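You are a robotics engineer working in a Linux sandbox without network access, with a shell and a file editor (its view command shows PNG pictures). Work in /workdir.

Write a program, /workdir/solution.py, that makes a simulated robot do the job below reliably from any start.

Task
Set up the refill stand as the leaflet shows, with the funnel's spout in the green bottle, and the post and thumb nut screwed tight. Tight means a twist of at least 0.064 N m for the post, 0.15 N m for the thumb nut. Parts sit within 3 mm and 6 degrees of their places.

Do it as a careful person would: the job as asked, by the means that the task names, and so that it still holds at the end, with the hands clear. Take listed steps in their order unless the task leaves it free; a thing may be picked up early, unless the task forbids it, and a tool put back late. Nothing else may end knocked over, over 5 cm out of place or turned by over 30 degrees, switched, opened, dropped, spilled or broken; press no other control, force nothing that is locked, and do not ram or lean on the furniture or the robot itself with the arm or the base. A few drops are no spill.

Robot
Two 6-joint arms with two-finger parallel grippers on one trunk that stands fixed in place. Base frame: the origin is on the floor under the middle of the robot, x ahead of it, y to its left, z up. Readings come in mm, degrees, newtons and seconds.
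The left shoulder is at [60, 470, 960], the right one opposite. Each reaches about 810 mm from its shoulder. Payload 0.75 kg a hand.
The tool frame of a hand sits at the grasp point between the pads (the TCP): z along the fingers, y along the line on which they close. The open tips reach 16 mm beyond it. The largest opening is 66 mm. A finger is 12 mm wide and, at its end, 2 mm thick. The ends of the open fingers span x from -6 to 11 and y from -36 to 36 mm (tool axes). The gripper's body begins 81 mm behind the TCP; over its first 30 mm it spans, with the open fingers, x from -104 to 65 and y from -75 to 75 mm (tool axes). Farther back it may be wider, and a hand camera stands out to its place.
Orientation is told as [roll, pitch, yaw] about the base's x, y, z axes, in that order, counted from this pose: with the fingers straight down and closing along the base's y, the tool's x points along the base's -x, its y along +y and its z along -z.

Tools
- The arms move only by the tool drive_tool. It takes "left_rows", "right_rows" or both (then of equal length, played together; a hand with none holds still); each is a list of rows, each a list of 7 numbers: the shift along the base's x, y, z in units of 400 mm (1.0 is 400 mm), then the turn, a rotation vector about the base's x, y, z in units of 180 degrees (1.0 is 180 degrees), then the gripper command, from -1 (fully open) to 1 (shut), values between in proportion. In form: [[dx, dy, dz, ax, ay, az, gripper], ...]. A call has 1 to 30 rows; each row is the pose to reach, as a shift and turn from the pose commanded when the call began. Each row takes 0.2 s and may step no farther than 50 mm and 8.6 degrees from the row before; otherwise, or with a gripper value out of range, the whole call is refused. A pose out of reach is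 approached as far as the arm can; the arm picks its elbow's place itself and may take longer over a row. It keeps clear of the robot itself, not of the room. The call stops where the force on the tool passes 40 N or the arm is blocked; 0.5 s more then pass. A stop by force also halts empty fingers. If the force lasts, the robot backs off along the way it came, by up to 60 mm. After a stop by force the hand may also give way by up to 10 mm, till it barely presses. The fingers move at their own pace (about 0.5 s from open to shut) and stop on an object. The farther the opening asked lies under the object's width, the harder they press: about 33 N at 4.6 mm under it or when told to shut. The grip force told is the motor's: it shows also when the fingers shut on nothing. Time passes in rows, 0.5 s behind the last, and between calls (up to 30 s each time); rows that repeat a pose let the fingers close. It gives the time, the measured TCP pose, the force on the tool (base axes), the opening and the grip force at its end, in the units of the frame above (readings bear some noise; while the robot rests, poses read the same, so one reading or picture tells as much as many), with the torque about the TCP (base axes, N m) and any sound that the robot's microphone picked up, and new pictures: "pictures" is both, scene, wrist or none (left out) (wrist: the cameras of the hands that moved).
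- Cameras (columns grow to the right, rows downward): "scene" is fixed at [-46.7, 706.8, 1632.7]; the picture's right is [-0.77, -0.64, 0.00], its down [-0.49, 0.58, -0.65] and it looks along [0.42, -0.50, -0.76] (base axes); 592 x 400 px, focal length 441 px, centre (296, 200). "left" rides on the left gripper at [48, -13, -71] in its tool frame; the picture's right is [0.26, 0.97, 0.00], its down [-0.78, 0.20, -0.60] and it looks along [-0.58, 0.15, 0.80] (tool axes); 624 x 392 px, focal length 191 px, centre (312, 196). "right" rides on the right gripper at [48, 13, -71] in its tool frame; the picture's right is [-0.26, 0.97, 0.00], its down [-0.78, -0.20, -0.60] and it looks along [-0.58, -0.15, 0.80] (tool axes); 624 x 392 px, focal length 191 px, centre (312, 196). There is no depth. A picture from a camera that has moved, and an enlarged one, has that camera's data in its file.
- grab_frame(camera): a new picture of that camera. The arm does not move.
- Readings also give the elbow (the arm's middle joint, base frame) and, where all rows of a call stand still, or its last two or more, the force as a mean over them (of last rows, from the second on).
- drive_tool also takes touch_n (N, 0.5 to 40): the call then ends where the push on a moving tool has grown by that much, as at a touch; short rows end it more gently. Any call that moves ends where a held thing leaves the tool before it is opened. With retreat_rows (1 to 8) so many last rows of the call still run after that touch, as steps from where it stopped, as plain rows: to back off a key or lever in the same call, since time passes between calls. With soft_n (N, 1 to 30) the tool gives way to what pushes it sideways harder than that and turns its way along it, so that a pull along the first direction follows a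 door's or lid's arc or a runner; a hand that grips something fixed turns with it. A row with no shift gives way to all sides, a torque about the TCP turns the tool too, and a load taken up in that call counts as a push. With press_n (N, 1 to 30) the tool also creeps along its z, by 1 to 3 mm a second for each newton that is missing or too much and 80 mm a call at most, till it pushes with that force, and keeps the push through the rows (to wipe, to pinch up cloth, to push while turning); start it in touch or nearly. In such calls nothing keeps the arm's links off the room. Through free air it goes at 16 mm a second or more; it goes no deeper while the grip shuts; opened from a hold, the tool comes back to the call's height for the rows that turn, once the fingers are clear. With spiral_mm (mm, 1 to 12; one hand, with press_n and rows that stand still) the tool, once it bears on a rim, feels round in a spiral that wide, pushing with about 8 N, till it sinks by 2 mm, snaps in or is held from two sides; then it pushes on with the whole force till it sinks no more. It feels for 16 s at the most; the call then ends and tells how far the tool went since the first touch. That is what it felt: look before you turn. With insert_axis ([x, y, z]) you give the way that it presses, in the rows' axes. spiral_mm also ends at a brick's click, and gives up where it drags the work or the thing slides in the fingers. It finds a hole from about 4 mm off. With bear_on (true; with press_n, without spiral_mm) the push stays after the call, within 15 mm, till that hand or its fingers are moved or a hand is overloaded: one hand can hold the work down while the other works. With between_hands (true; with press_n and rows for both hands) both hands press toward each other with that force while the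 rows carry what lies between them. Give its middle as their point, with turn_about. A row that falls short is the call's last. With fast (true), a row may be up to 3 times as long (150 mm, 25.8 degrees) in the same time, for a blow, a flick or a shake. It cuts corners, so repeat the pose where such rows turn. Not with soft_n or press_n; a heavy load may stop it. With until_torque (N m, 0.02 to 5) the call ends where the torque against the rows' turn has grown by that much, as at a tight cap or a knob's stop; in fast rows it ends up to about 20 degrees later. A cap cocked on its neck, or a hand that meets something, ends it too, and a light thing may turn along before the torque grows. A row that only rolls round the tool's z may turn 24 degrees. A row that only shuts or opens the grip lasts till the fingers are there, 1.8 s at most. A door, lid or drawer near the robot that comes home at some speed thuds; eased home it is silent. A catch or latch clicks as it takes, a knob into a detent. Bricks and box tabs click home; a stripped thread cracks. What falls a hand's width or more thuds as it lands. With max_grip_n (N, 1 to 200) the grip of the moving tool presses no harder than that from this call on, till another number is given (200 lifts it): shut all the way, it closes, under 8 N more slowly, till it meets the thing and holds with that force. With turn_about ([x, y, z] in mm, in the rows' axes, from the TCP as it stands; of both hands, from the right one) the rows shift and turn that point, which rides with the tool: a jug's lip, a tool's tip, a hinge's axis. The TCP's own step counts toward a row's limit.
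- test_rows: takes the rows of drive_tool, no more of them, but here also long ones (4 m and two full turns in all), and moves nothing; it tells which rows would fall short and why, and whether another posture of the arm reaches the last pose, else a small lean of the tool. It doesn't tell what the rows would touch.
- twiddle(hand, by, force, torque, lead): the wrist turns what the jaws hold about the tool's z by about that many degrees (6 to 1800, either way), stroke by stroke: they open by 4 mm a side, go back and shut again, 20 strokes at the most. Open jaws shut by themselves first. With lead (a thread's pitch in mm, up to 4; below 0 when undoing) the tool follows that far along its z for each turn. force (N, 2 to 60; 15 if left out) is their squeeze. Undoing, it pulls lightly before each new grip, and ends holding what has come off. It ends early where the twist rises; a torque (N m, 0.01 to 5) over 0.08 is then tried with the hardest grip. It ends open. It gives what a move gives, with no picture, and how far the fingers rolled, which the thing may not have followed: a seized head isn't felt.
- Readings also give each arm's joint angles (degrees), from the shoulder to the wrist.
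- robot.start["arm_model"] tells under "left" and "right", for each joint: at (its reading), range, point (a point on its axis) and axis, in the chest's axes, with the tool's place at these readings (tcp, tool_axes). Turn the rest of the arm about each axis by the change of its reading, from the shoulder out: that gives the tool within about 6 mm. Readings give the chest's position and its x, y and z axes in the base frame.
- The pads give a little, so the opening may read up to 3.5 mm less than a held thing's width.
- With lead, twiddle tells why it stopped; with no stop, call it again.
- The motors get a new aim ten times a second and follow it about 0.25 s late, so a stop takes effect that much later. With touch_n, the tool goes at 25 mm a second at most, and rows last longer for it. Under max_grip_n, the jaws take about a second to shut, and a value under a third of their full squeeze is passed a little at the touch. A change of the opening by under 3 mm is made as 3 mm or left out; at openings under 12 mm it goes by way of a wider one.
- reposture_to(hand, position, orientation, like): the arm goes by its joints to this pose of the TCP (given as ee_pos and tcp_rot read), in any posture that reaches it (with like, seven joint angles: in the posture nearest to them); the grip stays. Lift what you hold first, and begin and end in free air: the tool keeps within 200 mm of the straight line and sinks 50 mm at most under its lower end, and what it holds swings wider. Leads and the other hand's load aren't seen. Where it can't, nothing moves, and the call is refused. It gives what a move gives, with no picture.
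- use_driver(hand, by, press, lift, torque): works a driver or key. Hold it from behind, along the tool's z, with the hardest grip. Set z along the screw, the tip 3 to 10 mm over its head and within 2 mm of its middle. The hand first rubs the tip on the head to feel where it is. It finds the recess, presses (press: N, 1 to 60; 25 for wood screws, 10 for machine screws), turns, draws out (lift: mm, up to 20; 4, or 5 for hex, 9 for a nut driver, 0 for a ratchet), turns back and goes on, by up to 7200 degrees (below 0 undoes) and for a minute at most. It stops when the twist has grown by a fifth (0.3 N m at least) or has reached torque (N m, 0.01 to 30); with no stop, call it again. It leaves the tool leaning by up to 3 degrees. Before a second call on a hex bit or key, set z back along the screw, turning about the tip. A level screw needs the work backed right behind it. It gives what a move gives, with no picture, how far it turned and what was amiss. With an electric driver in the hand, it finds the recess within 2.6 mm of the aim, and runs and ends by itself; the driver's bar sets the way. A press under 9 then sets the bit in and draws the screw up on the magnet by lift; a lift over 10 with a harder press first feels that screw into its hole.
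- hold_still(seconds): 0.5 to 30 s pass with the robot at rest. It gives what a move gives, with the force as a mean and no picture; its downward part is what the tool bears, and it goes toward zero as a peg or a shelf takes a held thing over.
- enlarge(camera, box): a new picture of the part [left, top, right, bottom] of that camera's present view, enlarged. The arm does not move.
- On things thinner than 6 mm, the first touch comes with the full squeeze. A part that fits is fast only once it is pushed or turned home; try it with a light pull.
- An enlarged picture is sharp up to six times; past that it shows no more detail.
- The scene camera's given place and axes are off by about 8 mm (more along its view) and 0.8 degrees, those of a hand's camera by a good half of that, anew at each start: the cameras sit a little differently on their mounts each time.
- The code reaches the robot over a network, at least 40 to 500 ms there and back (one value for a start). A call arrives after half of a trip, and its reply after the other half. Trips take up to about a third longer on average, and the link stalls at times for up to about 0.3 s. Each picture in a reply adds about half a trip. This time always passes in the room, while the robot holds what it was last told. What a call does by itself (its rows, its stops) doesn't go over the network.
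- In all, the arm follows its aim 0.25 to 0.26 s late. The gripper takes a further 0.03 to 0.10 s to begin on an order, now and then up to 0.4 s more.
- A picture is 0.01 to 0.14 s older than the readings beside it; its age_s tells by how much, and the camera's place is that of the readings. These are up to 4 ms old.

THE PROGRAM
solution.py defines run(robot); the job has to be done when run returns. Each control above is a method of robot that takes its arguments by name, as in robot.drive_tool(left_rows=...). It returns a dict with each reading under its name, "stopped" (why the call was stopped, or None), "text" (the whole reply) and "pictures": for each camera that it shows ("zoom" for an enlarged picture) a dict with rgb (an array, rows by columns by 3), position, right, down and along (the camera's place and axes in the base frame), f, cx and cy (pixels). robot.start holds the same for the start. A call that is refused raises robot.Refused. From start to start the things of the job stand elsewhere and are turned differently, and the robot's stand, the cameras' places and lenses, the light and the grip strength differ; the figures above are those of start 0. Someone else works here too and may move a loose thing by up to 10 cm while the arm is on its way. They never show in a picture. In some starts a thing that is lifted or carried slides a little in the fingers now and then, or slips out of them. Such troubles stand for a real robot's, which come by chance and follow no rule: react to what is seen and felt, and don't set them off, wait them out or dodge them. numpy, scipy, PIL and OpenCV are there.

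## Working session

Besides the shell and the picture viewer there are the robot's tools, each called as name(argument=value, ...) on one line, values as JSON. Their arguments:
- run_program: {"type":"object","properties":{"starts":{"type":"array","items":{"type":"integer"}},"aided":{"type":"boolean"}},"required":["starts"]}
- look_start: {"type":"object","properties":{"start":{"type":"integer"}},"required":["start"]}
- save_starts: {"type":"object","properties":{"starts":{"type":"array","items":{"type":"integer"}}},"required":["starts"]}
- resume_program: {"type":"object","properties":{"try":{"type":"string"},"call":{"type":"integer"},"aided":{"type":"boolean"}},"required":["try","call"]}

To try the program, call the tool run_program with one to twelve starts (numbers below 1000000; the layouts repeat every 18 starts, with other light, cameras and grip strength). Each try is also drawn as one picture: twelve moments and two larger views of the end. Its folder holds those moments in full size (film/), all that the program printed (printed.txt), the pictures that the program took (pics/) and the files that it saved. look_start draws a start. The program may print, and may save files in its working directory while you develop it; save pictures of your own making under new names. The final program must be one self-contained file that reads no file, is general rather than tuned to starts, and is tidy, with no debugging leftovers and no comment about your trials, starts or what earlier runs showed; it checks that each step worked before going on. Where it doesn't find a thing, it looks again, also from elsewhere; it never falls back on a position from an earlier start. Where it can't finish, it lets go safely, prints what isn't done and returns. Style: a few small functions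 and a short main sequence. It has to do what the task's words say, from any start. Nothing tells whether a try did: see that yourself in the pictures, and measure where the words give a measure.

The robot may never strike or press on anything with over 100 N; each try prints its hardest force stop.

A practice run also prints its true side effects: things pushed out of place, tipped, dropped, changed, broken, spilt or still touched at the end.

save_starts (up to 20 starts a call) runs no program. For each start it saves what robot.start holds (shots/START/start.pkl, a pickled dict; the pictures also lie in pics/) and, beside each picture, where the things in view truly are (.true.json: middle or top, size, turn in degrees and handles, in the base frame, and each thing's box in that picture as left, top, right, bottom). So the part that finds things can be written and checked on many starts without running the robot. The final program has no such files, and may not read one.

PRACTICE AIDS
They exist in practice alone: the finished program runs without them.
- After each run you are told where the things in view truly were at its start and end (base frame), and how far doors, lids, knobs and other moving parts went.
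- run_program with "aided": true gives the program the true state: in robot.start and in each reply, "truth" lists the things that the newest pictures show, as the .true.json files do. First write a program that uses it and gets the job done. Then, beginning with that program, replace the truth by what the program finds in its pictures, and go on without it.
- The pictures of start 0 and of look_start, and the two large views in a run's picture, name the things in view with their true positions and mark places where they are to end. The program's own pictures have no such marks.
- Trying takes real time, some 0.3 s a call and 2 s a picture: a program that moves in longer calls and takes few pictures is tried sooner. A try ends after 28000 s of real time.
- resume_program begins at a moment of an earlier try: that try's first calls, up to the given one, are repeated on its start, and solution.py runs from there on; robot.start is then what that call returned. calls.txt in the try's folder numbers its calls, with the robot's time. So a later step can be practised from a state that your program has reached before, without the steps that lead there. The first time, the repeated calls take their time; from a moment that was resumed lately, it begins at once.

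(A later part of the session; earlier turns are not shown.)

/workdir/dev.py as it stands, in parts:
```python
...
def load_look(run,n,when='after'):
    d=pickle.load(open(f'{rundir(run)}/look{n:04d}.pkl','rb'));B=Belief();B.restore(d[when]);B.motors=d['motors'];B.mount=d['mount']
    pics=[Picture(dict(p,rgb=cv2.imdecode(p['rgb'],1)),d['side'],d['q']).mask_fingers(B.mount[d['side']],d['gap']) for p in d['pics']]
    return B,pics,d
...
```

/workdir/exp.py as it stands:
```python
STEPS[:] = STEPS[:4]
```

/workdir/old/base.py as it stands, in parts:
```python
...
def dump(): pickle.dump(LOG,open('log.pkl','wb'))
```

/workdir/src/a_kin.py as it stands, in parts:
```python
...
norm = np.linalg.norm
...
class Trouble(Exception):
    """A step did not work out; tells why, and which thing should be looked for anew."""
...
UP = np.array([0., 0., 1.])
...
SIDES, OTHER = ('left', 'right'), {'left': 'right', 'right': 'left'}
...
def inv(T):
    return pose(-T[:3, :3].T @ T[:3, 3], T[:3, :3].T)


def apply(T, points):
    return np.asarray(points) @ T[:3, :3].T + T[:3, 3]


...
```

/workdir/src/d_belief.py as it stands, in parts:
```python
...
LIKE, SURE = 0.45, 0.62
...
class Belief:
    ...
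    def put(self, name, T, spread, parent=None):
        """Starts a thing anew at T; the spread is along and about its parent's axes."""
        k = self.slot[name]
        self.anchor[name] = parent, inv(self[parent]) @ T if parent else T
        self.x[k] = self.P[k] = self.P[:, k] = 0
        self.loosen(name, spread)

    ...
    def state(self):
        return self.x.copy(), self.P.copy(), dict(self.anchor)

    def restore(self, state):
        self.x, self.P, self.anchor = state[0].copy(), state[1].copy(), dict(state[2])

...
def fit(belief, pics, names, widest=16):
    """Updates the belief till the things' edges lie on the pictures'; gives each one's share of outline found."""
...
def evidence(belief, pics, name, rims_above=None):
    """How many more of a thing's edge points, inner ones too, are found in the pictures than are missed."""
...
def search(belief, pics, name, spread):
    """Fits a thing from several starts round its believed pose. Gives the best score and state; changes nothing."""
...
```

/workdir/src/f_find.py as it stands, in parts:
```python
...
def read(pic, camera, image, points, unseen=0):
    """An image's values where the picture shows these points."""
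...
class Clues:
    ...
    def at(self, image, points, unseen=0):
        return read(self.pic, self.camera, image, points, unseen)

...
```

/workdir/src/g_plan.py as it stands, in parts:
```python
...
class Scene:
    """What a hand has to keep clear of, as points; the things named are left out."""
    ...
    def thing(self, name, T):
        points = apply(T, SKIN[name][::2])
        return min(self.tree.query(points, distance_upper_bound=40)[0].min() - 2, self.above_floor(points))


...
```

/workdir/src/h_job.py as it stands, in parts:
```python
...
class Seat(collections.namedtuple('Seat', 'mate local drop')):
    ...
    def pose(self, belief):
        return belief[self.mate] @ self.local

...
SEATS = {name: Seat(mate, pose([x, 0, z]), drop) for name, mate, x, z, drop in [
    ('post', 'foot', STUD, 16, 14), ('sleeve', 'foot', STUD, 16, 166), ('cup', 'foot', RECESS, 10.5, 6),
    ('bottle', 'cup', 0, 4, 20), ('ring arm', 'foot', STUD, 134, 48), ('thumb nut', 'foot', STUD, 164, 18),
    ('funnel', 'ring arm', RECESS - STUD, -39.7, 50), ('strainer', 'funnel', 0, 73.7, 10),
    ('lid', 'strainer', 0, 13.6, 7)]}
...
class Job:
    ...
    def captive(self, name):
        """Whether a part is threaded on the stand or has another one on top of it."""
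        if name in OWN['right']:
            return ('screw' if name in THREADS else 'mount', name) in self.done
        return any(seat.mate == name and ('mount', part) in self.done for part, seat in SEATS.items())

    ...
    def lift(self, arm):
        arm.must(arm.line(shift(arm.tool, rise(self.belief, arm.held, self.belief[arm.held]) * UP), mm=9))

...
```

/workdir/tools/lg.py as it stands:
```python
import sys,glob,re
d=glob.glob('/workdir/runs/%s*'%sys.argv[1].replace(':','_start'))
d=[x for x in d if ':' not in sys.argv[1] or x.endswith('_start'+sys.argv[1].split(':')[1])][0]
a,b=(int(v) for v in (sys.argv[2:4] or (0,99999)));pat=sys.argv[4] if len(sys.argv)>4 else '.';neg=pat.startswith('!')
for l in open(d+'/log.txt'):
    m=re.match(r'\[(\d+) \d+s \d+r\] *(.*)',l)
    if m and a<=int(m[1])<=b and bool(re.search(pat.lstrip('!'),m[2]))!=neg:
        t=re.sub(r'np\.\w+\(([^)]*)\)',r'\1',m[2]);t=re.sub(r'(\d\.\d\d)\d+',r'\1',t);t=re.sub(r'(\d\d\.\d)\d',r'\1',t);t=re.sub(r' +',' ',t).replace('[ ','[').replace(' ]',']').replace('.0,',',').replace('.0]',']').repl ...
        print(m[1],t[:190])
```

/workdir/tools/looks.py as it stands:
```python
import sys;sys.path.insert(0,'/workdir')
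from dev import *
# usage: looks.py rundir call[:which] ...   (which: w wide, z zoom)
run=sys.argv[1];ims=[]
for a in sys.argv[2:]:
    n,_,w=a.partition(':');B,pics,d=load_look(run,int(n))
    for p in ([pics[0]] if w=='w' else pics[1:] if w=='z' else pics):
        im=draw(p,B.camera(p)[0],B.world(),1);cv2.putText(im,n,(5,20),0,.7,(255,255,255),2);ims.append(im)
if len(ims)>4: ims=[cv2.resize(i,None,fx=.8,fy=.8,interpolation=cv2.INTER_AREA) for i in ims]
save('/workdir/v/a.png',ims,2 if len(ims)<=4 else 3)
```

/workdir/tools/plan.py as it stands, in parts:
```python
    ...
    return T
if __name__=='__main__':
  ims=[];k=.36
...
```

```bash
cd /workdir && export OMP_NUM_THREADS=1 && python3 tools/lg.py 050:149 68 175 '!hint|shove' | cut -c1-200; python3 tools/looks.py 050:149 $(ls runs/050_start149 | grep '^look' | sed 's/look0*//;s/.pkl//' | awk '$1>=72 && $1<=170 {printf "%s:w ",$1}')
```

```text
68 CHECKPOINT position foot 68
68 STEP mount post
68 sits post [-140.5 -81.6 -12.3] 1.28 168.7
68 plan post (5.65, 'right') 0.00 12 None
73 look right {postB:.74 post:.70 sleeve:.80 ringarm:.69 thumbnut:.79}
73 aside by post 71.0 [-0.83 -1.87 -74.9]
78 look right {postB:.72 post:.72 sleeve:.82 ringarm:.70 thumbnut:.77}
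78 aside by post 22 [0.37 -0.28 -21.1]
86 look right {postB:.76 post:.63 ringarm:.72 thumbnut:.82}
86 slide 0 0.00
86 in hand [0.93 -0.76 119.7] [0. 0. -1.] 11.0
86 place 2.33
91 look right {funnelB:.71 postB:.06 foot:.79 cup:.76 bottle:.78 strainer:.54 funnel:.59 lid:.67 post:.39 ringarm:.11}
91 again post 0.76
91 slide 0.08 -26.2
95 look right {funnelB:.66 postB:.10 foot:.78 cup:.69 strainer:.74 lid:.69 post:.46}
95 again post 0.70
95 slide 1.21 0.00
98 lined up 1.00 [-0.29 -0.18 12.4] 9.44 [0. 0. 0.]
99 down [0.27 0.91 2.67] [0.9, 0.6, 0.6] 0
100 down [-2.11 -0.59 -7.52] [0.4, 0.6, 1.1] 0
101 down [-1.77 -1.54 -14.4] [0.6, -0.2, 2.3] 0
104 look right {funnelB:.85 postB:.14 foot:.81 cup:.71 strainer:.76 lid:.72 post:.74}
104 slide 4.90 -19.2
104 seen [-18.9 -61.1 -18.6] 32.9
110 look right {funnelB:.85 postB:.05 foot:.66 cup:.76 strainer:.73 lid:.64 post:.15}
110 again post 0.23
110 TROUBLE the post is not where it was post
111 CHECKPOINT trouble 111
125 review post {funnelB:.77 postB:.11 foot:.69 cup:.75 bottle:.78 strainer:.62 funnel:.68 lid:.71 post:.28 sleeve:.06 ringarm:.10 thumbnut:.16}
125 find post board [0.74 0.74 0.74 0.73] 0.76
125 review post {funnelB:.78 foot:.68 cup:.75 bottle:.78 strainer:.63 funnel:.68 lid:.71 post:.27 sleeve:.06 ringarm:.10 thumbnut:.15 postB:.76}
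125 find thumb nut [0.76 0.73 0.73 0.72] 0.78
125 find ring arm [0.72 0.68 0.67 0.66] 0.68
125 find sleeve [0.71 0.7 0.68 0.62] 0.80
125 find post [0.74 0.53 0.53 0.51] 0.76
125 post err [-1.58 0.13 1.55] tilt 89.9/90 yaw -87.7/-88.0 [345, -171, 772] @ 125
125 STEP mount post
125 sits post [36.1 -96.8 4.76] 89.6 174.4
125 plan post (19.2, 'right') 75.0 12 None
130 look right {funnelB:.78 foot:.76 strainer:.75 postB:.71 thumbnut:.76 ringarm:.66 post:.55}
130 again post 0.76
130 aside by post 50.0 [8.35 1.76 -74.2]
135 look right {foot:.72 postB:.40 thumbnut:.70 post:.59}
135 again post 0.70
135 aside by post 22 [-1.49 1.94 -5.18]
141 STOPPED drive_tool stopped in row 1 (right hand): the force on the tool passed its limit at 40 N (the readings are from after the stop); the commanded pose is now the measured one
141 TEXT drive_tool stops so far: 1, the hardest at 40 N
142 TEXT reposture_to stops so far: 1, the hardest at 40 N
143 TROUBLE the post is not gripped post
144 CHECKPOINT trouble 144
147 TEXT drive_tool stops so far: 1, the hardest at 40 N
148 TEXT drive_tool stops so far: 1, the hardest at 40 N
149 TEXT drive_tool stops so far: 1, the hardest at 40 N
150 TEXT drive_tool stops so far: 1, the hardest at 40 N
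153 TEXT drive_tool stops so far: 1, the hardest at 40 N
156 TEXT drive_tool stops so far: 1, the hardest at 40 N
158 review post {funnelB:.74 foot:.73 cup:.75 strainer:.58 funnel:.66 lid:.73 postB:.79 thumbnut:.82 ringarm:.73 sleeve:.70 post:.40}
158 review post {funnelB:.75 foot:.73 cup:.75 strainer:.57 funnel:.67 lid:.73 postB:.79 thumbnut:.82 ringarm:.73 sleeve:.69 post:.40}
158 find post [0.81 0.77 0.77 0.59] 0.65
158 post err [7.24 1.65 0.33] tilt 88.4/90 yaw -89.3/-88.0 [345, -173, 772] @ 158
158 STEP mount post
158 sits post [35.3 -105.3 1.18] 88.3 172.6
158 plan post (18.7, 'right') 75.0 12 None
159 TEXT drive_tool stops so far: 1, the hardest at 40 N
160 TEXT drive_tool stops so far: 1, the hardest at 40 N
163 look right {funnelB:.81 foot:.74 strainer:.76 postB:.75 thumbnut:.72 ringarm:.78 post:.45}
163 again post 0.80
163 aside by post 50.0 [-1.51 2.32 -65.7]
164 TEXT drive_tool stops so far: 1, the hardest at 40 N
167 look right {funnelB:.77 foot:.74 postB:.52 thumbnut:.69 post:.62}
167 again post 0.69
167 aside by post 22 [-8.32 -0.28 -15.7]
168 TEXT drive_tool stops so far: 1, the hardest at 40 N
169 TEXT drive_tool stops so far: 1, the hardest at 40 N
169 short by [-0.27 -3.07 -9.69 -0.51 1.01 -0.47]
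169 TROUBLE something is in the way of the right hand None
170 CHECKPOINT trouble 170
173 TEXT drive_tool stops so far: 1, the hardest at 40 N
174 TEXT drive_tool stops so far: 1, the hardest at 40 N
175 TEXT drive_tool stops so far: 1, the hardest at 40 N
```

View /workdir/v/a.png

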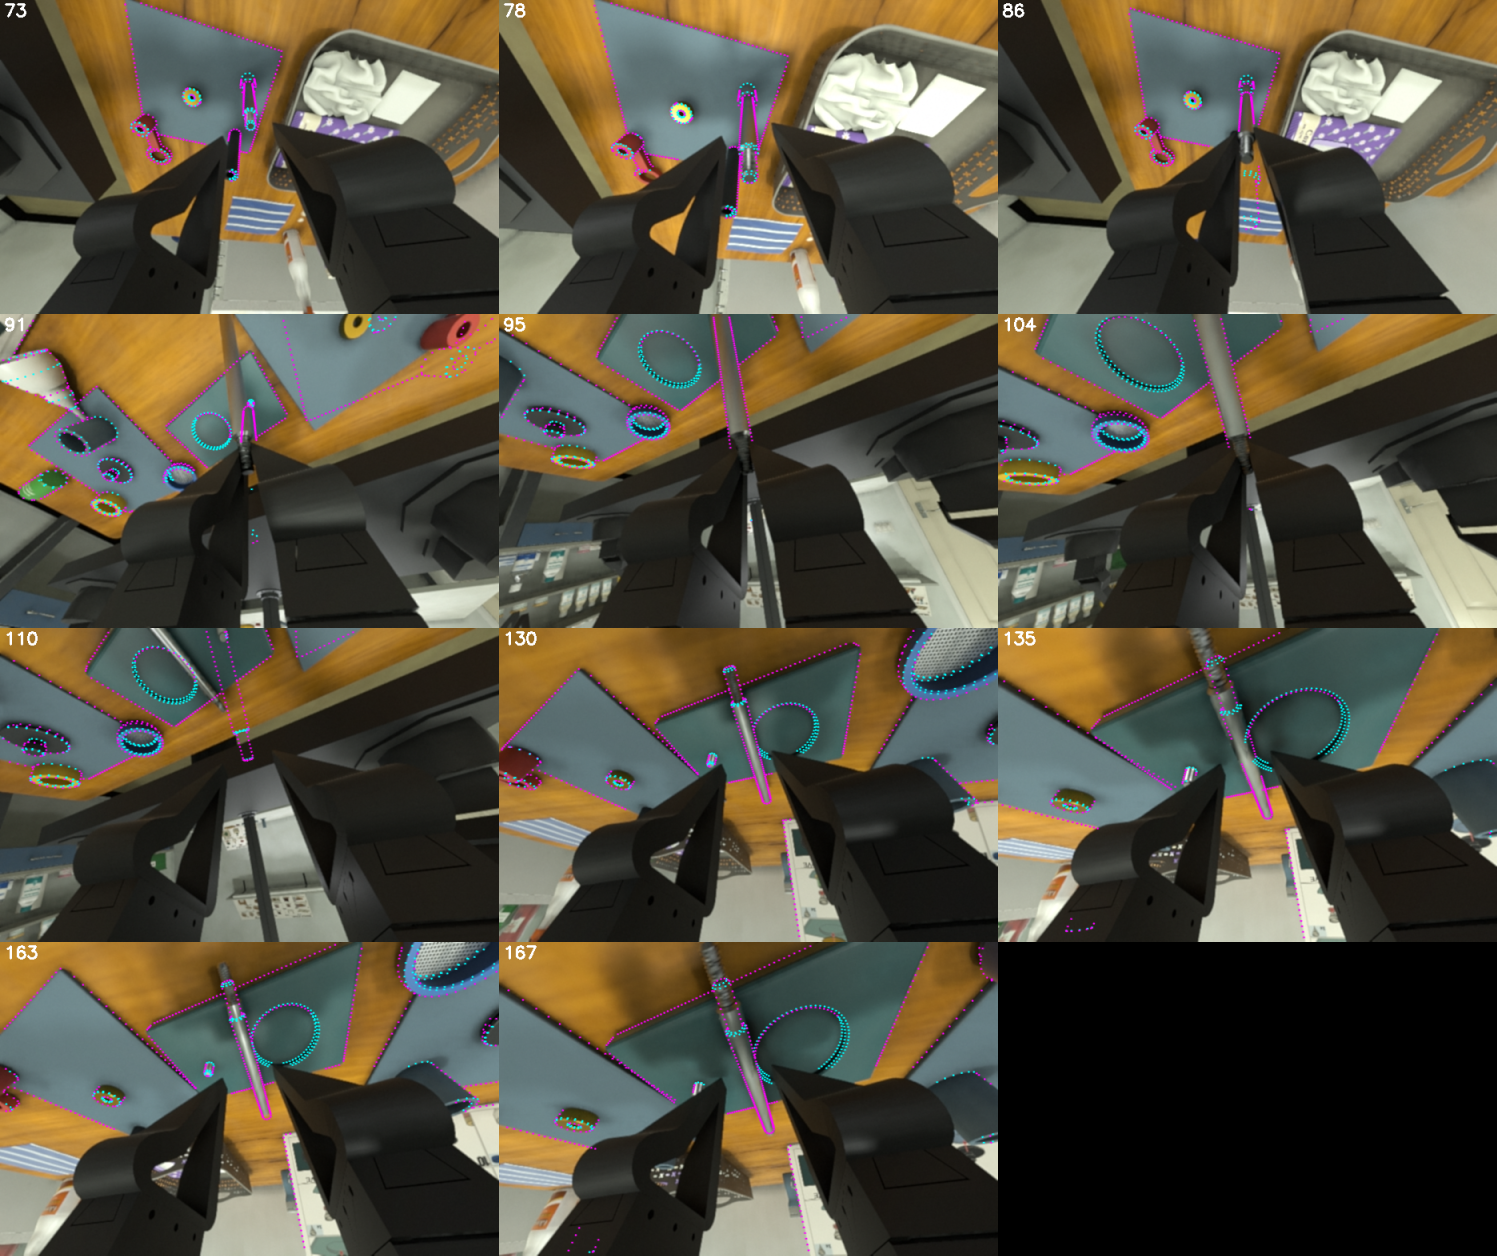

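```bash
cd /workdir && export OMP_NUM_THREADS=1 && cat tools/looks.py; python3 tools/looks.py 050:149 86:w 86:z 91:w 91:z; grep -h " slide " runs/0{4[0-9],50}_start*/log.txt | awk '{print $NF}' | sort -n | uniq -c | awk '{printf "%s:%s ",$2,$1}'
```

```text
import sys;sys.path.insert(0,'/workdir')
from dev import *
# usage: looks.py rundir call[:which] ...   (which: w wide, z zoom)
run=sys.argv[1];ims=[]
for a in sys.argv[2:]:
    n,_,w=a.partition(':');B,pics,d=load_look(run,int(n))
    for p in ([pics[0]] if w=='w' else pics[1:] if w=='z' else pics):
        im=draw(p,B.camera(p)[0],B.world(),1);cv2.putText(im,n,(5,20),0,.7,(255,255,255),2);ims.append(im)
if len(ims)>4: ims=[cv2.resize(i,None,fx=.8,fy=.8,interpolation=cv2.INTER_AREA) for i in ims]
save('/workdir/v/a.png',ims,2 if len(ims)<=4 else 3)
-26.29:1 -19.27:1 -11.28:1 0.00:99 
```

View /workdir/v/a.png

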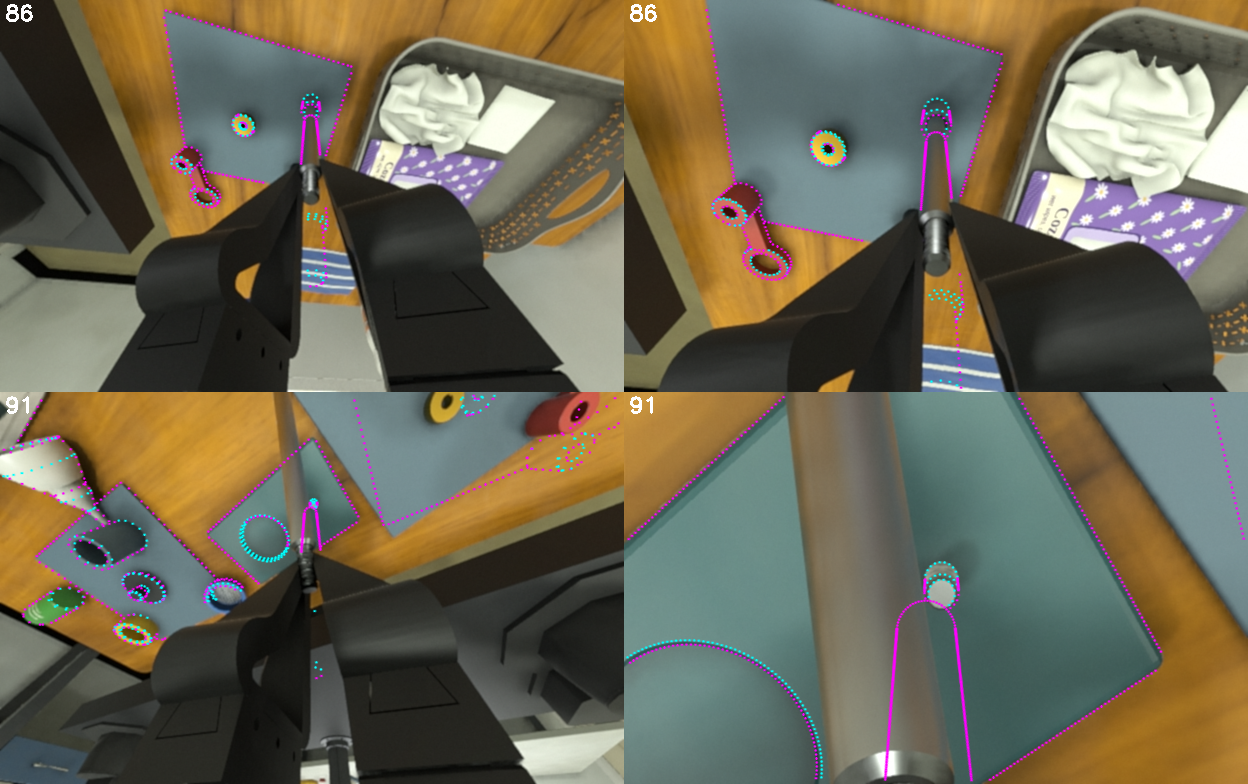

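```bash
cd /workdir && export OMP_NUM_THREADS=1 && cat dev.py | head -70; cat > t82.py <<'EOF'
from dev import *
for n in (130,135,163,167):
    B,pics,d=load_look('050:149',n)
    for k in ('before','after'):
        B.restore(d[k]);T=B['post'];mid=apply(T,[0,0,83])
        print(n,k,'tool',B['right'][:3,3],B['right'][:3,2],'post mid',mid,'axis',T[:3,2],'foot',B['foot'][:3,3],'sd',np.sqrt(np.diag(B.P))[B.slot['post']])
    print('   truth',d['truth']['post']['centre'],d['truth']['foot']['centre'])
EOF
python3 t82.py
```

```text
import pickle,sys,json,glob,time
for _f in sorted(glob.glob('/workdir/src/*.py')): exec(compile(open(_f).read(),_f,'exec'))
np.set_printoptions(precision=2,suppress=True,linewidth=170)
SH={'stand foot':'foot','spacer sleeve':'sleeve','ring arm':'ring arm','bottle cup':'cup','refill bottle':'bottle','funnel lid':'lid','thumb nut':'thumb nut','post board':'post board','funnel board':'funnel board','funnel':'funnel','post':'post','strainer':'strainer','refill stand leaflet':'leaflet'}
def truth_pose(t):
    if 'leaflet' in t['name']:
        R=rz(t['yaw']+90);return pose(np.r_[t['centre'][:2],750]+R@[-94,0,0],R@ry(29))
    R=rz(t['yaw']);off=np.array([43.5 if t['name']=='ring arm' else 0,0,t['size'][2]/2])
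    p=np.array(t['centre'])-R@off
    if not t['tilt']: p[2]=t['foot_top_z'][0]
    return pose(p,R)
def draw(pic,cam,world,sc=2,names=None):
    im=cv2.resize(pic.rgb,None,fx=sc,fy=sc,interpolation=cv2.INTER_CUBIC)
    for n in names or world:
        e,_=visible_edges(pic,cam,n,world)
        for uv,o in zip(pic.pixels(apply(inv(cam)@world[n],e[:,:3])),e[:,9]):
            cv2.circle(im,tuple(((uv+.5)*sc*16-8).round().astype(int).tolist()),10,(255,0,255) if o else (0,255,255),-1,cv2.LINE_AA,4)
    return im
def save(path,ims,cols=2):
    h=max(i.shape[0] for i in ims);w=max(i.shape[1] for i in ims)
    M=np.zeros((h*((len(ims)+cols-1)//cols),w*cols,3),np.uint8)
    for k,i in enumerate(ims): M[k//cols*h:k//cols*h+i.shape[0],k%cols*w:k%cols*w+i.shape[1]]=i
    cv2.imwrite(path,M[...,::-1])
def loadpic(f):
    d=json.load(open(f[:-4]+'.json'));d['rgb']=cv2.imread(f)[...,::-1].copy();return Picture(d)
SURVEY=(18,20,22,23,24,26,29,31,33,34)
def survey_log(s): return pickle.load(open(f'/workdir/runs/013_start{s}/log.pkl','rb'))
def layout(s):
    TR={}
    for f in glob.glob(f'/workdir/shots/{s%18}/pics/*.true.json'):
        d=json.load(open(f));d=d if isinstance(d,list) else d.get('things') or list(d.values())[0]
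        for t in d:
            if t['name'] in SH and 'size' in t: TR[SH[t['name']]]=t
    return TR
def rundir(run): return sorted(glob.glob(f'/workdir/runs/{run.replace(":","_start")}*'),key=len)[0]
def load_look(run,n,when='after'):
    d=pickle.load(open(f'{rundir(run)}/look{n:04d}.pkl','rb'));B=Belief();B.restore(d[when]);B.motors=d['motors'];B.mount=d['mount']
    pics=[Picture(dict(p,rgb=cv2.imdecode(p['rgb'],1)),d['side'],d['q']).mask_fingers(B.mount[d['side']],d['gap']) for p in d['pics']]
    return B,pics,d
def load_views(f):
    d=pickle.load(open(f,'rb'))
    return d,[Picture(dict(p,rgb=cv2.imdecode(p['rgb'],1)),d['side'],p['q']).mask_fingers(d['mount'][d['side']],d['gap']) for p in d['pics']]
def ideal(s,parts=True):
    B=Belief();TR=layout(s)
    for n,t in TR.items():
        if n in BOARDS+('leaflet',) or parts: B.put(n,truth_pose(t),[1]*6)
    for side in SHOULDER: B.motors[side]=inverse(side,parking(side))
    return B
def seat_of(B,name):
    mate,x,z,_=SEATS[name];return B[mate]@pose([x,0,z])
def ideal(s,parts=True):
    B=Belief();TR=layout(s)
    if s%18==0: TR['funnel board']=dict(name='funnel board',centre=[440,185,781],yaw=-90,size=[210,210,62],tilt=0,foot_top_z=[750])
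    for n,t in TR.items():
        if n in BOARDS+('leaflet',) or parts: B.put(n,truth_pose(t),[1]*6)
    for side in SHOULDER: B.motors[side]=inverse(side,parking(side))
    return B
130 before tool [ 303.46 -167.72  834.72] [ 0.26 -0.08 -0.96] post mid [ 343.42 -170.87  773.55] axis [-1.   -0.04  0.  ] foot [ 328.59 -166.22  748.32] sd [0.57 0.53 0.59 0.97 0.36 0.17]
130 after tool [ 303.34 -167.06  834.15] [ 0.26 -0.08 -0.96] post mid [ 344.11 -169.84  770.83] axis [-1.   -0.04 -0.01] foot [ 329.24 -166.16  748.64] sd [0.48 0.42 0.28 0.94 0.18 0.06]
   truth [345.0, -171.0, 772.0] [331.0, -167.0, 765.0]
135 before tool [ 328.91 -170.38  788.24] [ 0.33 -0.05 -0.94] post mid [ 362.05 -171.48  755.3 ] axis [-1.   -0.05 -0.06] foot [ 329.27 -166.15  748.64] sd [0.8  0.43 0.46 2.21 0.64 0.21]
135 after tool [ 329.63 -170.    787.87] [ 0.32 -0.05 -0.94] post mid [ 358.85 -170.37  760.75] axis [-1.   -0.03 -0.02] foot [ 329.18 -166.12  748.6 ] sd [0.52 0.42 0.32 1.42 0.3  0.1 ]
   truth [345.0, -171.0, 772.0] [331.0, -167.0, 765.0]
163 before tool [ 315.44 -171.55  835.15] [ 0.23 -0.02 -0.97] post mid [ 352.24 -171.35  772.33] axis [-1.   -0.06  0.03] foot [ 328.7  -166.48  748.68] sd [0.5  0.48 0.65 0.79 0.36 0.16]
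163 after tool [ 314.39 -171.55  834.92] [ 0.23 -0.02 -0.97] post mid [ 352.67 -171.9   773.06] axis [-1.   -0.05  0.01] foot [ 329.11 -166.42  748.77] sd [0.44 0.38 0.36 0.78 0.22 0.06]
   truth [345.0, -173.0, 772.0] [331.0, -167.0, 765.0]
167 before tool [ 325.14 -175.01  792.03] [ 0.29 -0.01 -0.96] post mid [ 358.53 -173.39  759.27] axis [-1.   -0.05 -0.03] foot [ 329.13 -166.41  748.77] sd [0.63 0.38 0.37 2.14 0.86 0.15]
167 after tool [ 325.63 -174.87  791.94] [ 0.29 -0.01 -0.96] post mid [ 356.51 -172.41  765.65] axis [-1.   -0.04  0.03] foot [ 329.17 -166.36  748.83] sd [0.45 0.37 0.27 0.89 0.22 0.06]
   truth [345.0, -173.0, 772.0] [331.0, -167.0, 765.0]
```

```bash
cd /workdir && export OMP_NUM_THREADS=1 && cat > t82.py <<'EOF'
from dev import *
import glob
def note(*a): print('   ',*a)
for f in sorted(glob.glob('runs/050_start149/look*.pkl')):
    n=int(f[-8:-4])
    if not 128<n<440: continue
    B,pics,d=load_look('050:149',n)
    if B.anchor['post'][0] or abs(B['post'][2,2])>.5: continue
    s0=B.state();base=fit(B,pics,['post'],1).get('post',0);B.restore(s0)
    out='%d now %s %.2f truth %s'%(n,apply(B['post'],[0,0,83]),base,d['truth']['post']['centre'])
    for sp in ([7,7,2,2,2,5],[7,7,0,0,0,5]):
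        B.restore(s0);sc,st=search(B,pics,'post',sp);B.restore(st);out+=' | %.2f %s'%(sc,apply(B['post'],[0,0,83]))
    print(out)
B,pics,d=load_look('050:149',86)
start,T=B.state(),B['post']
print(evidence(B,pics[:1],'post',140),evidence(B,pics,'post',140))
for slide in range(-3,43,3):
    B.put('post', T @ pose(-slide * UP), [2, 1, 1, 1.5, 3, 1.5], 'right')
    sc=fit(B,pics,['post'],3).get('post',0)
    print(slide,'%.2f %.1f %.1f %.1f'%(sc,evidence(B,pics[:1],'post',140),evidence(B,pics,'post',140),(inv(T)@B['post'])[2,3]));B.restore(start)
EOF
python3 t82.py
```

```text
130 now [ 344.11 -169.84  770.83] 0.57 truth [345.0, -171.0, 772.0] | 0.76 [ 362.05 -171.48  755.3 ] | 0.56 [ 343.91 -169.87  770.57]
135 now [ 358.85 -170.37  760.75] 0.61 truth [345.0, -171.0, 772.0] | 0.70 [ 354.95 -169.54  768.47] | 0.65 [ 362.84 -170.31  761.49]
163 now [ 352.67 -171.9   773.06] 0.46 truth [345.0, -173.0, 772.0] | 0.80 [ 358.53 -173.39  759.27] | 0.51 [ 343.19 -172.34  772.77]
167 now [ 356.51 -172.41  765.65] 0.65 truth [345.0, -173.0, 772.0] | 0.69 [ 349.72 -173.52  763.06] | 0.68 [ 345.78 -172.87  766.13]
249 now [ 344.33 -171.89  772.83] 0.56 truth [345.0, -173.0, 772.0] | 0.73 [ 354.8  -172.38  761.88] | 0.59 [ 341.15 -172.06  772.47]
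253 now [ 353.45 -172.21  763.47] 0.65 truth [345.0, -173.0, 772.0] | 0.70 [ 352.43 -172.1   765.99] | 0.66 [ 355.06 -172.13  763.6 ]
275 now [ 344.69 -171.09  772.42] 0.53 truth [345.0, -173.0, 772.0] | 0.70 [ 352.53 -172.18  761.11] | 0.57 [ 343.6  -172.13  772.19]
280 now [ 351.58 -172.15  762.49] 0.63 truth [345.0, -173.0, 772.0] | 0.71 [ 347.15 -172.53  762.12] | 0.65 [ 348.54 -172.42  762.58]
317 now [ 344.44 -171.56  772.23] 0.59 truth [345.0, -173.0, 772.0] | 0.73 [ 350.39 -173.53  764.89] | 0.60 [ 343.75 -171.65  772.04]
321 now [ 350.45 -173.56  765.13] 0.65 truth [345.0, -173.0, 772.0] | 0.68 [ 352.88 -173.19  766.1 ] | 0.68 [ 354.94 -173.38  765.07]
342 now [ 344.94 -172.06  772.09] 0.54 truth [345.0, -173.0, 772.0] | 0.74 [ 363.04 -174.64  756.45] | 0.56 [ 344.42 -172.23  771.74]
347 now [ 360.42 -174.08  761.21] 0.61 truth [345.0, -173.0, 772.0] | 0.69 [ 349.93 -174.27  764.66] | 0.64 [ 368.06 -173.5   761.97]
373 now [ 344.92 -170.95  772.62] 0.53 truth [345.0, -173.0, 772.0] | 0.74 [ 360.38 -173.45  759.24] | 0.55 [ 343.47 -171.89  772.4 ]
380 now [ 355.96 -172.08  766.73] 0.67 truth [345.0, -173.0, 772.0] | 0.73 [ 345.13 -172.15  769.56] | 0.72 [ 344.91 -172.58  767.51]
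436 now [ 331.53 -311.37  766.54] 0.52 truth [333.0, -312.0, 767.0] | 0.64 [ 332.02 -310.77  762.33] | 0.56 [ 330.83 -316.16  766.44]
-6.562519803079613 -18.413049564744107
-3 0.61 -6.1 -17.4 4.3
0 0.63 -7.0 -18.8 -0.2
3 0.64 -7.4 -20.5 -2.9
6 0.65 -4.9 -13.7 -6.7
9 0.65 -5.8 -15.4 -7.4
12 0.64 -7.2 -17.2 -12.5
15 0.60 -7.4 -20.3 -17.0
18 0.61 -5.9 -15.9 -19.3
21 0.63 -6.2 -16.6 -22.0
24 0.65 -5.2 -14.2 -25.2
27 0.67 -6.5 -16.6 -28.3
30 0.70 -4.5 -10.4 -32.4
33 0.73 2.1 2.4 -36.7
36 0.73 2.2 1.8 -37.9
39 0.73 2.1 0.6 -39.4
42 0.73 3.3 1.6 -41.1
```

```bash
cd /workdir && export OMP_NUM_THREADS=1 && cat > e.py <<'EOF'
from tools.sub import sub
sub('d',"range(-3, 28, 3)","range(-3, 37, 3)")
sub('h',"""        if self.belief.anchor[name][0] in SIDES:
            return [5, 1, 5, 2, 9, 2]
        return [.5, .5, 2, 1, 1, 12] if self.captive(name) else [7, 7, 2, 2, 2, 5] if name in SEATS else [7, 7, 0, 0, 0, 5]
""","""        parent = self.belief.anchor[name][0]
        if parent in SIDES:
            return [5, 1, 5, 2, 9, 2]
        if self.captive(name):
            return [.5, .5, 2, 1, 1, 12]
        return [7, 7, 2, 2, 2, 5] if name in SEATS and (parent or name != 'post') else [7, 7, 0, 0, 0, 5]
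""")
sub('h',"""arm.gap)
        return arm
""","""arm.gap)
        if Scene(self.belief, name).thing(name, self.belief[name]) < 5:
            note('LIFT AGAIN')
            self.lift(arm)
        return arm
""")
sub('h',"""            if at[2] < max(2.5, min(15""","""            if norm(at[:2]) > 20:
                raise Trouble('the %s has turned in the fingers' % name)
            if at[2] < max(2.5, min(15""")
EOF
python3 e.py; for s in 142 143 146 151 152; do echo == $s; grep -h "TROUBLE\|STOPPED\|SOUND" runs/050_start$s/log.txt | cut -c1-150; done; cat runs/04[0-9]_start*/log.txt runs/050_start*/log.txt | grep -a " seen \[.*\] " | grep -v "    seen" | python3 -c "
import sys,re,numpy as np
v=[]
for l in sys.stdin:
    m=re.search(r'seen \[(.*)\] (\S+)',l);a=np.array(m[1].split(),float);v.append((np.hypot(*a[:2]),a[2],float(m[2])))
v=np.array(v);print(len(v));print(v[np.argsort(-v[:,0])[:12]])"; python3 tools/lg.py 050:149 375 440 '!hint|shove|TEXT' | cut -c1-180
```

```text
== 142
[802 1250s 2266r] TROUBLE the strainer is not where it was strainer
== 143
[601 908s 1675r] TROUBLE no hand can bring the thumb nut to its place thumb nut
== 146
[520 707s 1440r] TROUBLE the thumb nut is not where it was thumb nut
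== 151
[546 759s 1469r] STOPPED drive_tool stopped in row 5 (right hand): the held thing left the tool; the commanded pose is now the measured one
[547 760s 1470r] TROUBLE the right arm was stopped None
[810 1110s 2054r] STOPPED drive_tool stopped in row 12 (left hand): the held thing left the tool; the commanded pose is now the measured one
[810 1110s 2054r] SOUND heard: thud
[811 1111s 2055r] TROUBLE the left arm was stopped None
== 152
[425 673s 1434r] TROUBLE the ring arm is not where it was ring arm
416
[[ 64.0021445  -18.61        32.95      ]
 [ 15.06002988   0.98         5.92      ]
 [  6.98189802  11.94         6.47      ]
 [  5.93491365   9.85         9.32      ]
 [  5.52468099   7.82         5.37      ]
 [  4.63538564   1.48         5.83      ]
 [  4.01139627  11.25         0.96      ]
 [  3.95885084  -1.52         0.73      ]
 [  3.87535805   5.33         1.91      ]
 [  3.82503595  10.2          1.16      ]
 [  3.7694164   10.86         3.7       ]
 [  3.61333641   2.45         0.85      ]]
380 look right {funnelB:.60 foot:.74 postB:.46 thumbnut:.71 post:.65}
380 aside by post 22 [0. 3.01 -11.4]
389 look right {funnelB:.74 foot:.72 strainer:.77 funnel:.57 postB:.69 thumbnut:.65 sleeve:.62 post:.64}
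389 slide 0 0.00
389 in hand [-99.0 -1.1 42.1] [0.97 0. -0.24] 11.0
389 place 2.36
394 look right {funnelB:.75 foot:.75 cup:.69 strainer:.74 funnel:.65 postB:.65 post:.77}
394 slide 0 0.00
398 look right {funnelB:.77 foot:.68 cup:.75 strainer:.52 funnel:.67 postB:.56 post:.77}
398 slide 0 0.00
404 lined up 1.00 [0.3 -0.42 13.1] 0.38 [0. 0. 0.]
405 down [0.69 0.96 6.31] [-1.6, -0.8, 1] 0
406 down [0.22 -1.79 0.4] [-0.7, -0.8, 1.1] 0
407 down [1.58 -2.98 0.15] [-2.5, -0.6, 7.8] 1
410 look right {funnelB:.76 foot:.73 cup:.72 strainer:.59 funnel:.62 postB:.56 post:.77}
410 slide 0 0.00
410 seen [-0.4 -2.04 1.59] 0.23
416 look right {funnelB:.79 foot:.72 cup:.68 bottle:.79 strainer:.69 funnel:.60 lid:.66 postB:.71 post:.16}
416 again post 0.16
416 TROUBLE the post is not where it was post
417 CHECKPOINT trouble 417
431 review post {funnelB:.79 foot:.69 cup:.75 bottle:.74 strainer:.53 funnel:.71 lid:.71 postB:.76 thumbnut:.78 ringarm:.73 sleeve:.71 post:.16}
431 review post {funnelB:.79 foot:.70 cup:.75 bottle:.75 strainer:.53 funnel:.71 lid:.71 postB:.75 thumbnut:.78 ringarm:.73 sleeve:.71 post:.15}
431 find post [0.77 0.76 0.75 0.73] 0.76
431 post err [-1.17 0.83 0.34] tilt 95.4/95 yaw 155.1/172.0 [333, -312, 767] @ 431
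431 STEP mount post
431 sits post [-12.7 2.47 6.37] 95.4 57.4
431 plan post (16.2, 'right') 60.0 12 None
436 look right {funnelB:.69 foot:.57 cup:.43 bottle:.54 funnel:.36 lid:.53 postB:.83 thumbnut:.81 sleeve:.77 post:.51}
436 again post 0.64
436 aside by post 56.3 [-3.33 1.14 -60.8]
```

```bash
cd /workdir && ls runs/050_start149/state* | head -5; cat tools/build.py; python3 tools/build.py devlog.py runs/050_start149/state0111.pkl exp.py
```

```text
runs/050_start149/state0042.pkl
runs/050_start149/state0068.pkl
runs/050_start149/state0111.pkl
runs/050_start149/state0144.pkl
runs/050_start149/state0170.pkl
import sys,glob,base64,zlib
src=''.join(open(f).read() for f in sorted(glob.glob('/workdir/src/*.py'))).rstrip()+'\n'
for f in sys.argv[1:]:
    if f.endswith('.pkl'): src+='\nBLOB=%r\n'%base64.b64encode(zlib.compress(open('/workdir/'+f,'rb').read()))
    else: src+='\n\n'+open('/workdir/'+f).read()
open('/workdir/solution.py','w').write(src)
```

resume_program(try="runs/050_start149", call=111, aided=true)

```text
start 149: the program ran to its end; ended at 452 s after 185 calls; force stops 0; side effects: none; picture: runs/051_start149/film.png
truly, at the start (base frame, mm): stand foot middle [398.0, -156.0, 765.0], turned 98.0 degrees; spacer sleeve middle [428.0, -443.0, 815.0], turned -94.0 degrees; ring arm middle [272.0, -489.0, 770.0], turned -84.0 degrees; bottle cup middle [296.0, 172.0, 768.0], turned -107.0 degrees; refill bottle middle [398.0, 243.0, 769.0], turned -2.0 degrees; funnel middle [474.0, 13.0, 770.0], turned -108.0 degrees; strainer middle [281.0, -31.0, 766.0], turned -94.0 degrees; funnel lid middle [351.0, 76.0, 770.0], turned -91.0 degrees; post middle [434.0, -343.0, 839.0], turned -94.0 degrees; thumb nut middle [349.0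, -383.0, 763.0], turned 112.0 degrees; funnel board middle [354.0, 76.0, 781.0], turned -91.0 degrees; post board middle [366.0, -384.0, 775.0], turned -94.0 degrees; refill stand leaflet middle [627.0, 69.0, 883.0], turned -87.0 degrees; crumpled wet wipe middle [594.0, -326.0, 762.0], its own corners [[528.0, -287.0, 778.0], [560.0, -363.0, 753.0], [630.0, -380.0, 770.0], [619.0, -283.0, 753.0]], 54% lying open
truly, at the end (base frame, mm): stand foot middle [328.0, -170.0, 765.0], turned 95.0 degrees; spacer sleeve middle [446.0, -393.0, 815.0], turned -75.0 degrees; ring arm middle [316.0, -484.0, 770.0], turned -68.0 degrees; bottle cup middle [296.0, 172.0, 768.0], turned -107.0 degrees; refill bottle middle [398.0, 243.0, 769.0], turned -2.0 degrees; funnel middle [474.0, 13.0, 770.0], turned -108.0 degrees; strainer middle [281.0, -31.0, 766.0], turned -94.0 degrees; funnel lid middle [351.0, 76.0, 770.0], turned -91.0 degrees; post middle [332.0, -220.0, 849.0], turned 90.0 degrees; thumb nut middle [356.0, -359.0, 763.0], turned 131.0 degrees; post board middle [370.0, -356.0, 775.0], turned -76.0 degrees
The stand is set up.
```

```bash
cd /workdir && python3 tools/build.py devlog.py runs/050_start149/state0068.pkl exp.py
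```

```text
(no output)
```

resume_program(try="runs/050_start149", call=68, aided=true)

```text
start 149: the program ran to its end; ended at 340 s after 183 calls; force stops 0; side effects: none; picture: runs/052_start149/film.png
truly, at the start (base frame, mm): stand foot middle [398.0, -156.0, 765.0], turned 98.0 degrees; spacer sleeve middle [428.0, -443.0, 815.0], turned -94.0 degrees; ring arm middle [272.0, -489.0, 770.0], turned -84.0 degrees; bottle cup middle [296.0, 172.0, 768.0], turned -107.0 degrees; refill bottle middle [398.0, 243.0, 769.0], turned -2.0 degrees; funnel middle [474.0, 13.0, 770.0], turned -108.0 degrees; strainer middle [281.0, -31.0, 766.0], turned -94.0 degrees; funnel lid middle [351.0, 76.0, 770.0], turned -91.0 degrees; post middle [434.0, -343.0, 839.0], turned -94.0 degrees; thumb nut middle [349.0, -383.0, 763.0], turned 112.0 degrees; funnel board middle [354.0, 76.0, 781.0], turned -91.0 degrees; post board middle [366.0, -384.0, 775.0], turned -94.0 degrees; refill stand leaflet middle [627.0, 69.0, 883.0], turned -87.0 degrees; crumpled wet wipe middle [594.0, -326.0, 762.0], its own corners [[528.0, -287.0, 778.0], [560.0, -363.0, 753.0], [630.0, -380.0, 770.0], [619.0, -283.0, 753.0]], 54% lying open
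truly, at the end (base frame, mm): stand foot middle [327.0, -170.0, 765.0], turned 95.0 degrees; spacer sleeve middle [427.0, -443.0, 815.0], turned -94.0 degrees; ring arm middle [271.0, -489.0, 770.0], turned -84.0 degrees; bottle cup middle [296.0, 172.0, 768.0], turned -107.0 degrees; refill bottle middle [398.0, 243.0, 769.0], turned -2.0 degrees; funnel middle [474.0, 13.0, 770.0], turned -108.0 degrees; strainer middle [281.0, -31.0, 766.0], turned -94.0 degrees; funnel lid middle [351.0, 76.0, 770.0], turned -91.0 degrees; post middle [332.0, -220.0, 849.0], turned -156.0 degrees; thumb nut middle [349.0, -384.0, 763.0], turned 112.0 degrees; post board middle [366.0, -384.0, 775.0], turned -94.0 degrees
The stand is set up.
```

```bash
cd /workdir && export OMP_NUM_THREADS=1 && python3 tools/lg.py 052:149 68 135 '!hint|shove|TEXT' | cut -c1-180
```

```text
68 STEP mount post
68 sits post [-140.5 -81.6 -12.3] 1.28 168.7
68 plan post (5.65, 'right') 0.00 12 None
73 look right {postB:.73 post:.69 sleeve:.80 ringarm:.69 thumbnut:.79}
73 aside by post 71.0 [-0.82 -1.75 -74.8]
79 look right {postB:.72 post:.72 sleeve:.83 ringarm:.72 thumbnut:.78}
79 aside by post 22 [-0.64 0.61 -20.4]
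87 look right {postB:.75 post:.67 ringarm:.70 thumbnut:.79}
87 slide 0.51 -33.9
87 in hand [1.28 -1.21 155.9] [0.01 0.01 -1.] 11.0
87 LIFT AGAIN
88 place 2.26
92 look right {postB:.80 foot:.83 post:.76}
92 slide 3.94 0.00
96 look right {postB:.82 foot:.83 post:.75}
96 slide 5.15 0.00
103 lined up 1.00 [0.02 -0.31 12.7] 0.13 [0. 0. 0.]
104 down [-1.36 1.57 3.33] [-1.4, -0.8, -0.9] 0
105 down [-0.45 2.72 0.33] [-6.2, -4.7, 17.2] 0
108 look right {postB:.81 foot:.84 post:.75}
108 slide 3.84 0.00
108 seen [-0.24 0.13 0.7] 0.52
114 look right {postB:.80 foot:.82 post:.72 ringarm:.55}
114 sits post [-1.22 0.35 -1.03] 0.60 128.7
114 post err [-2.38 -0.63 -2.65] tilt 0.5/0 yaw -134.0/-137.0 [337, -217, 853] @ 114
114 foot err [-1.82 0.47 -1.24] tilt 0.3/0 yaw 97.3/97.0 [331, -167, 765] @ 114
115 CHECKPOINT mount post 115
115 STEP screw post
119 look right {funnelB:.82 postB:.79 foot:.81 strainer:.74 post:.72 sleeve:.76 thumbnut:.77}
119 aside by post 52.5 [0.12 0.2 -51.8]
124 look right {funnelB:.81 postB:.80 foot:.81 strainer:.68 post:.76 sleeve:.77 thumbnut:.77}
124 aside by post 22 [-0.67 0.04 -21.3]
132 look right {funnelB:.72 postB:.83 foot:.82 strainer:.72 lid:.58 post:.76 ringarm:.65 thumbnut:.73}
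134 regrip 0.59 [0.01 0.06 4.47]
```

```bash
cd /workdir && export OMP_NUM_THREADS=1 && nproc && cat > t83.py <<'EOF'
from dev import *
import re,multiprocessing as mp
jobs=[]
for d in sorted(glob.glob('runs/04[3-9]_start*')+glob.glob('runs/05[02]_start*')):
    try: L=open(d+'/log.txt').read()
    except: continue
    for m in re.finditer(r'\[(\d+) [^\]]*\] slide (\S+) (\S+)',L): jobs.append((d.split('/')[1].replace('_start',':'),int(m[1]),float(m[3])))
def work(j):
    run,n,was=j
    try: B,pics,d=load_look(run,n)
    except Exception as e: return None
    start,T=B.state(),B['post']
    if B.anchor['post'][0] not in SIDES: return None
    e0=evidence(B,pics[:1],'post',140);s0=fit(B,pics,['post'],1).get('post',0);B.restore(start);out=[]
    for slide in range(-3,37,3):
        B.put('post', T @ pose(-slide * UP), [2, 1, 1, 1.5, 3, 1.5], B.anchor['post'][0])
        sc=fit(B,pics,['post'],3).get('post',0)
        out.append((-(inv(T)@B['post'])[2,3],sc,evidence(B,pics[:1],'post',140)));B.restore(start)
    return run,n,was,(inv(B[d['side']])@T)[:3,3],e0,s0,np.array(out)
if __name__=='__main__':
    R=[r for r in mp.Pool(4).map(work,jobs) if r];pickle.dump(R,open('slides.pkl','wb'));print(len(R))
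    rows=[]
    for run,n,was,h,e0,s0,o in R:
        f=o[(o[:,0]>7)&(o[:,1]>SURE)]
        if len(f):
            k=f[:,2].argmax();rows.append((f[k,2]-max(0,e0+2),run,n,was,h,e0,s0,f[k]))
    for r in sorted(rows,key=lambda r:-r[0])[:25]: print('%.1f %s %d was %.0f %s e0 %.1f s0 %.2f best %s'%r)
EOF
time python3 t83.py
```

```text
1
106
3.1 050:149 104 was -19 [135.01  -0.02  50.93] e0 -0.2 s0 0.67 best [19.27  0.78  4.9 ]
2.2 050:149 86 was 0 [  0.93  -0.76 119.78] e0 -6.6 s0 0.63 best [37.87  0.73  2.17]
0.5 052:149 87 was -34 [  0.81  -1.44 121.97] e0 -6.1 s0 0.67 best [33.93  0.72  0.51]
-1.4 050:149 95 was 0 [ 90.22   0.94 101.88] e0 0.0 s0 0.69 best [20.81  0.71  0.68]
-2.4 046:129 119 was 0 [-10.42   0.26 163.01] e0 0.4 s0 0.78 best [20.14  0.74 -0.01]
-2.5 050:150 86 was 0 [  0.26  -2.71 119.61] e0 -2.7 s0 0.80 best [20.43  0.77 -2.54]
-2.8 050:145 125 was 0 [  0.51   0.62 118.83] e0 -0.9 s0 0.75 best [22.05  0.69 -1.66]
-2.8 049:136 119 was 0 [ -0.36   0.06 120.33] e0 -4.0 s0 0.71 best [23.54  0.68 -2.85]
-3.0 049:133 139 was 0 [  2.7   -0.88 118.95] e0 -1.0 s0 0.78 best [28.46  0.72 -1.98]
-3.4 050:151 122 was 0 [ 20.23  -0.37 117.3 ] e0 -3.5 s0 0.82 best [15.22  0.75 -3.41]
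-3.8 047:129 166 was 0 [108.84   0.74  16.1 ] e0 1.1 s0 0.72 best [32.34  0.62 -0.71]
-3.8 050:152 61 was 0 [ -0.52  -0.82 123.66] e0 -2.1 s0 0.69 best [34.34  0.71 -3.83]
-3.9 050:147 63 was 0 [  2.65   0.11 122.34] e0 -0.9 s0 0.84 best [18.73  0.78 -2.75]
-4.0 049:141 118 was 0 [ -0.06  -0.74 120.72] e0 -0.3 s0 0.76 best [ 9.75  0.72 -2.29]
-4.4 049:141 126 was 0 [  0.12  -0.37 118.76] e0 -0.7 s0 0.82 best [19.45  0.74 -3.06]
-4.5 049:139 250 was 0 [  1.35  -0.69 121.14] e0 -0.8 s0 0.77 best [30.85  0.76 -3.26]
-4.5 046:129 115 was -11 [ 13.07  -2.42 153.05] e0 -5.7 s0 0.16 best [35.27  0.74 -4.51]
-4.5 049:137 66 was 0 [  2.77   0.52 120.02] e0 0.7 s0 0.81 best [19.93  0.77 -1.82]
-4.6 050:150 102 was 0 [ -1.64  -2.45 119.31] e0 -1.7 s0 0.80 best [ 9.16  0.78 -4.27]
-4.8 049:141 138 was 0 [ -0.18   1.34 118.48] e0 0.5 s0 0.75 best [20.02  0.72 -2.27]
-4.8 049:136 135 was 0 [ -1.37  -1.69 120.9 ] e0 0.8 s0 0.81 best [22.82  0.79 -2.03]
-4.9 050:151 134 was 0 [ 21.16  -0.52 117.06] e0 -3.2 s0 0.82 best [27.19  0.79 -4.88]
-4.9 050:143 202 was 0 [  3.27   1.47 117.77] e0 2.1 s0 0.80 best [31.46  0.78 -0.84]
-5.1 050:150 121 was 0 [ -1.74  -2.49 119.67] e0 -0.5 s0 0.72 best [26.86  0.72 -3.58]
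-5.2 050:149 456 was 0 [-76.38   2.35  52.08] e0 -1.1 s0 0.68 best [29.09  0.64 -4.35]
real	1m16.781s
user	2m30.799s
sys	0m0.394s
```

```bash
cd /workdir && cp -r src old/src_v11 && python3 tools/build.py devlog.py
```

```text
(no output)
```

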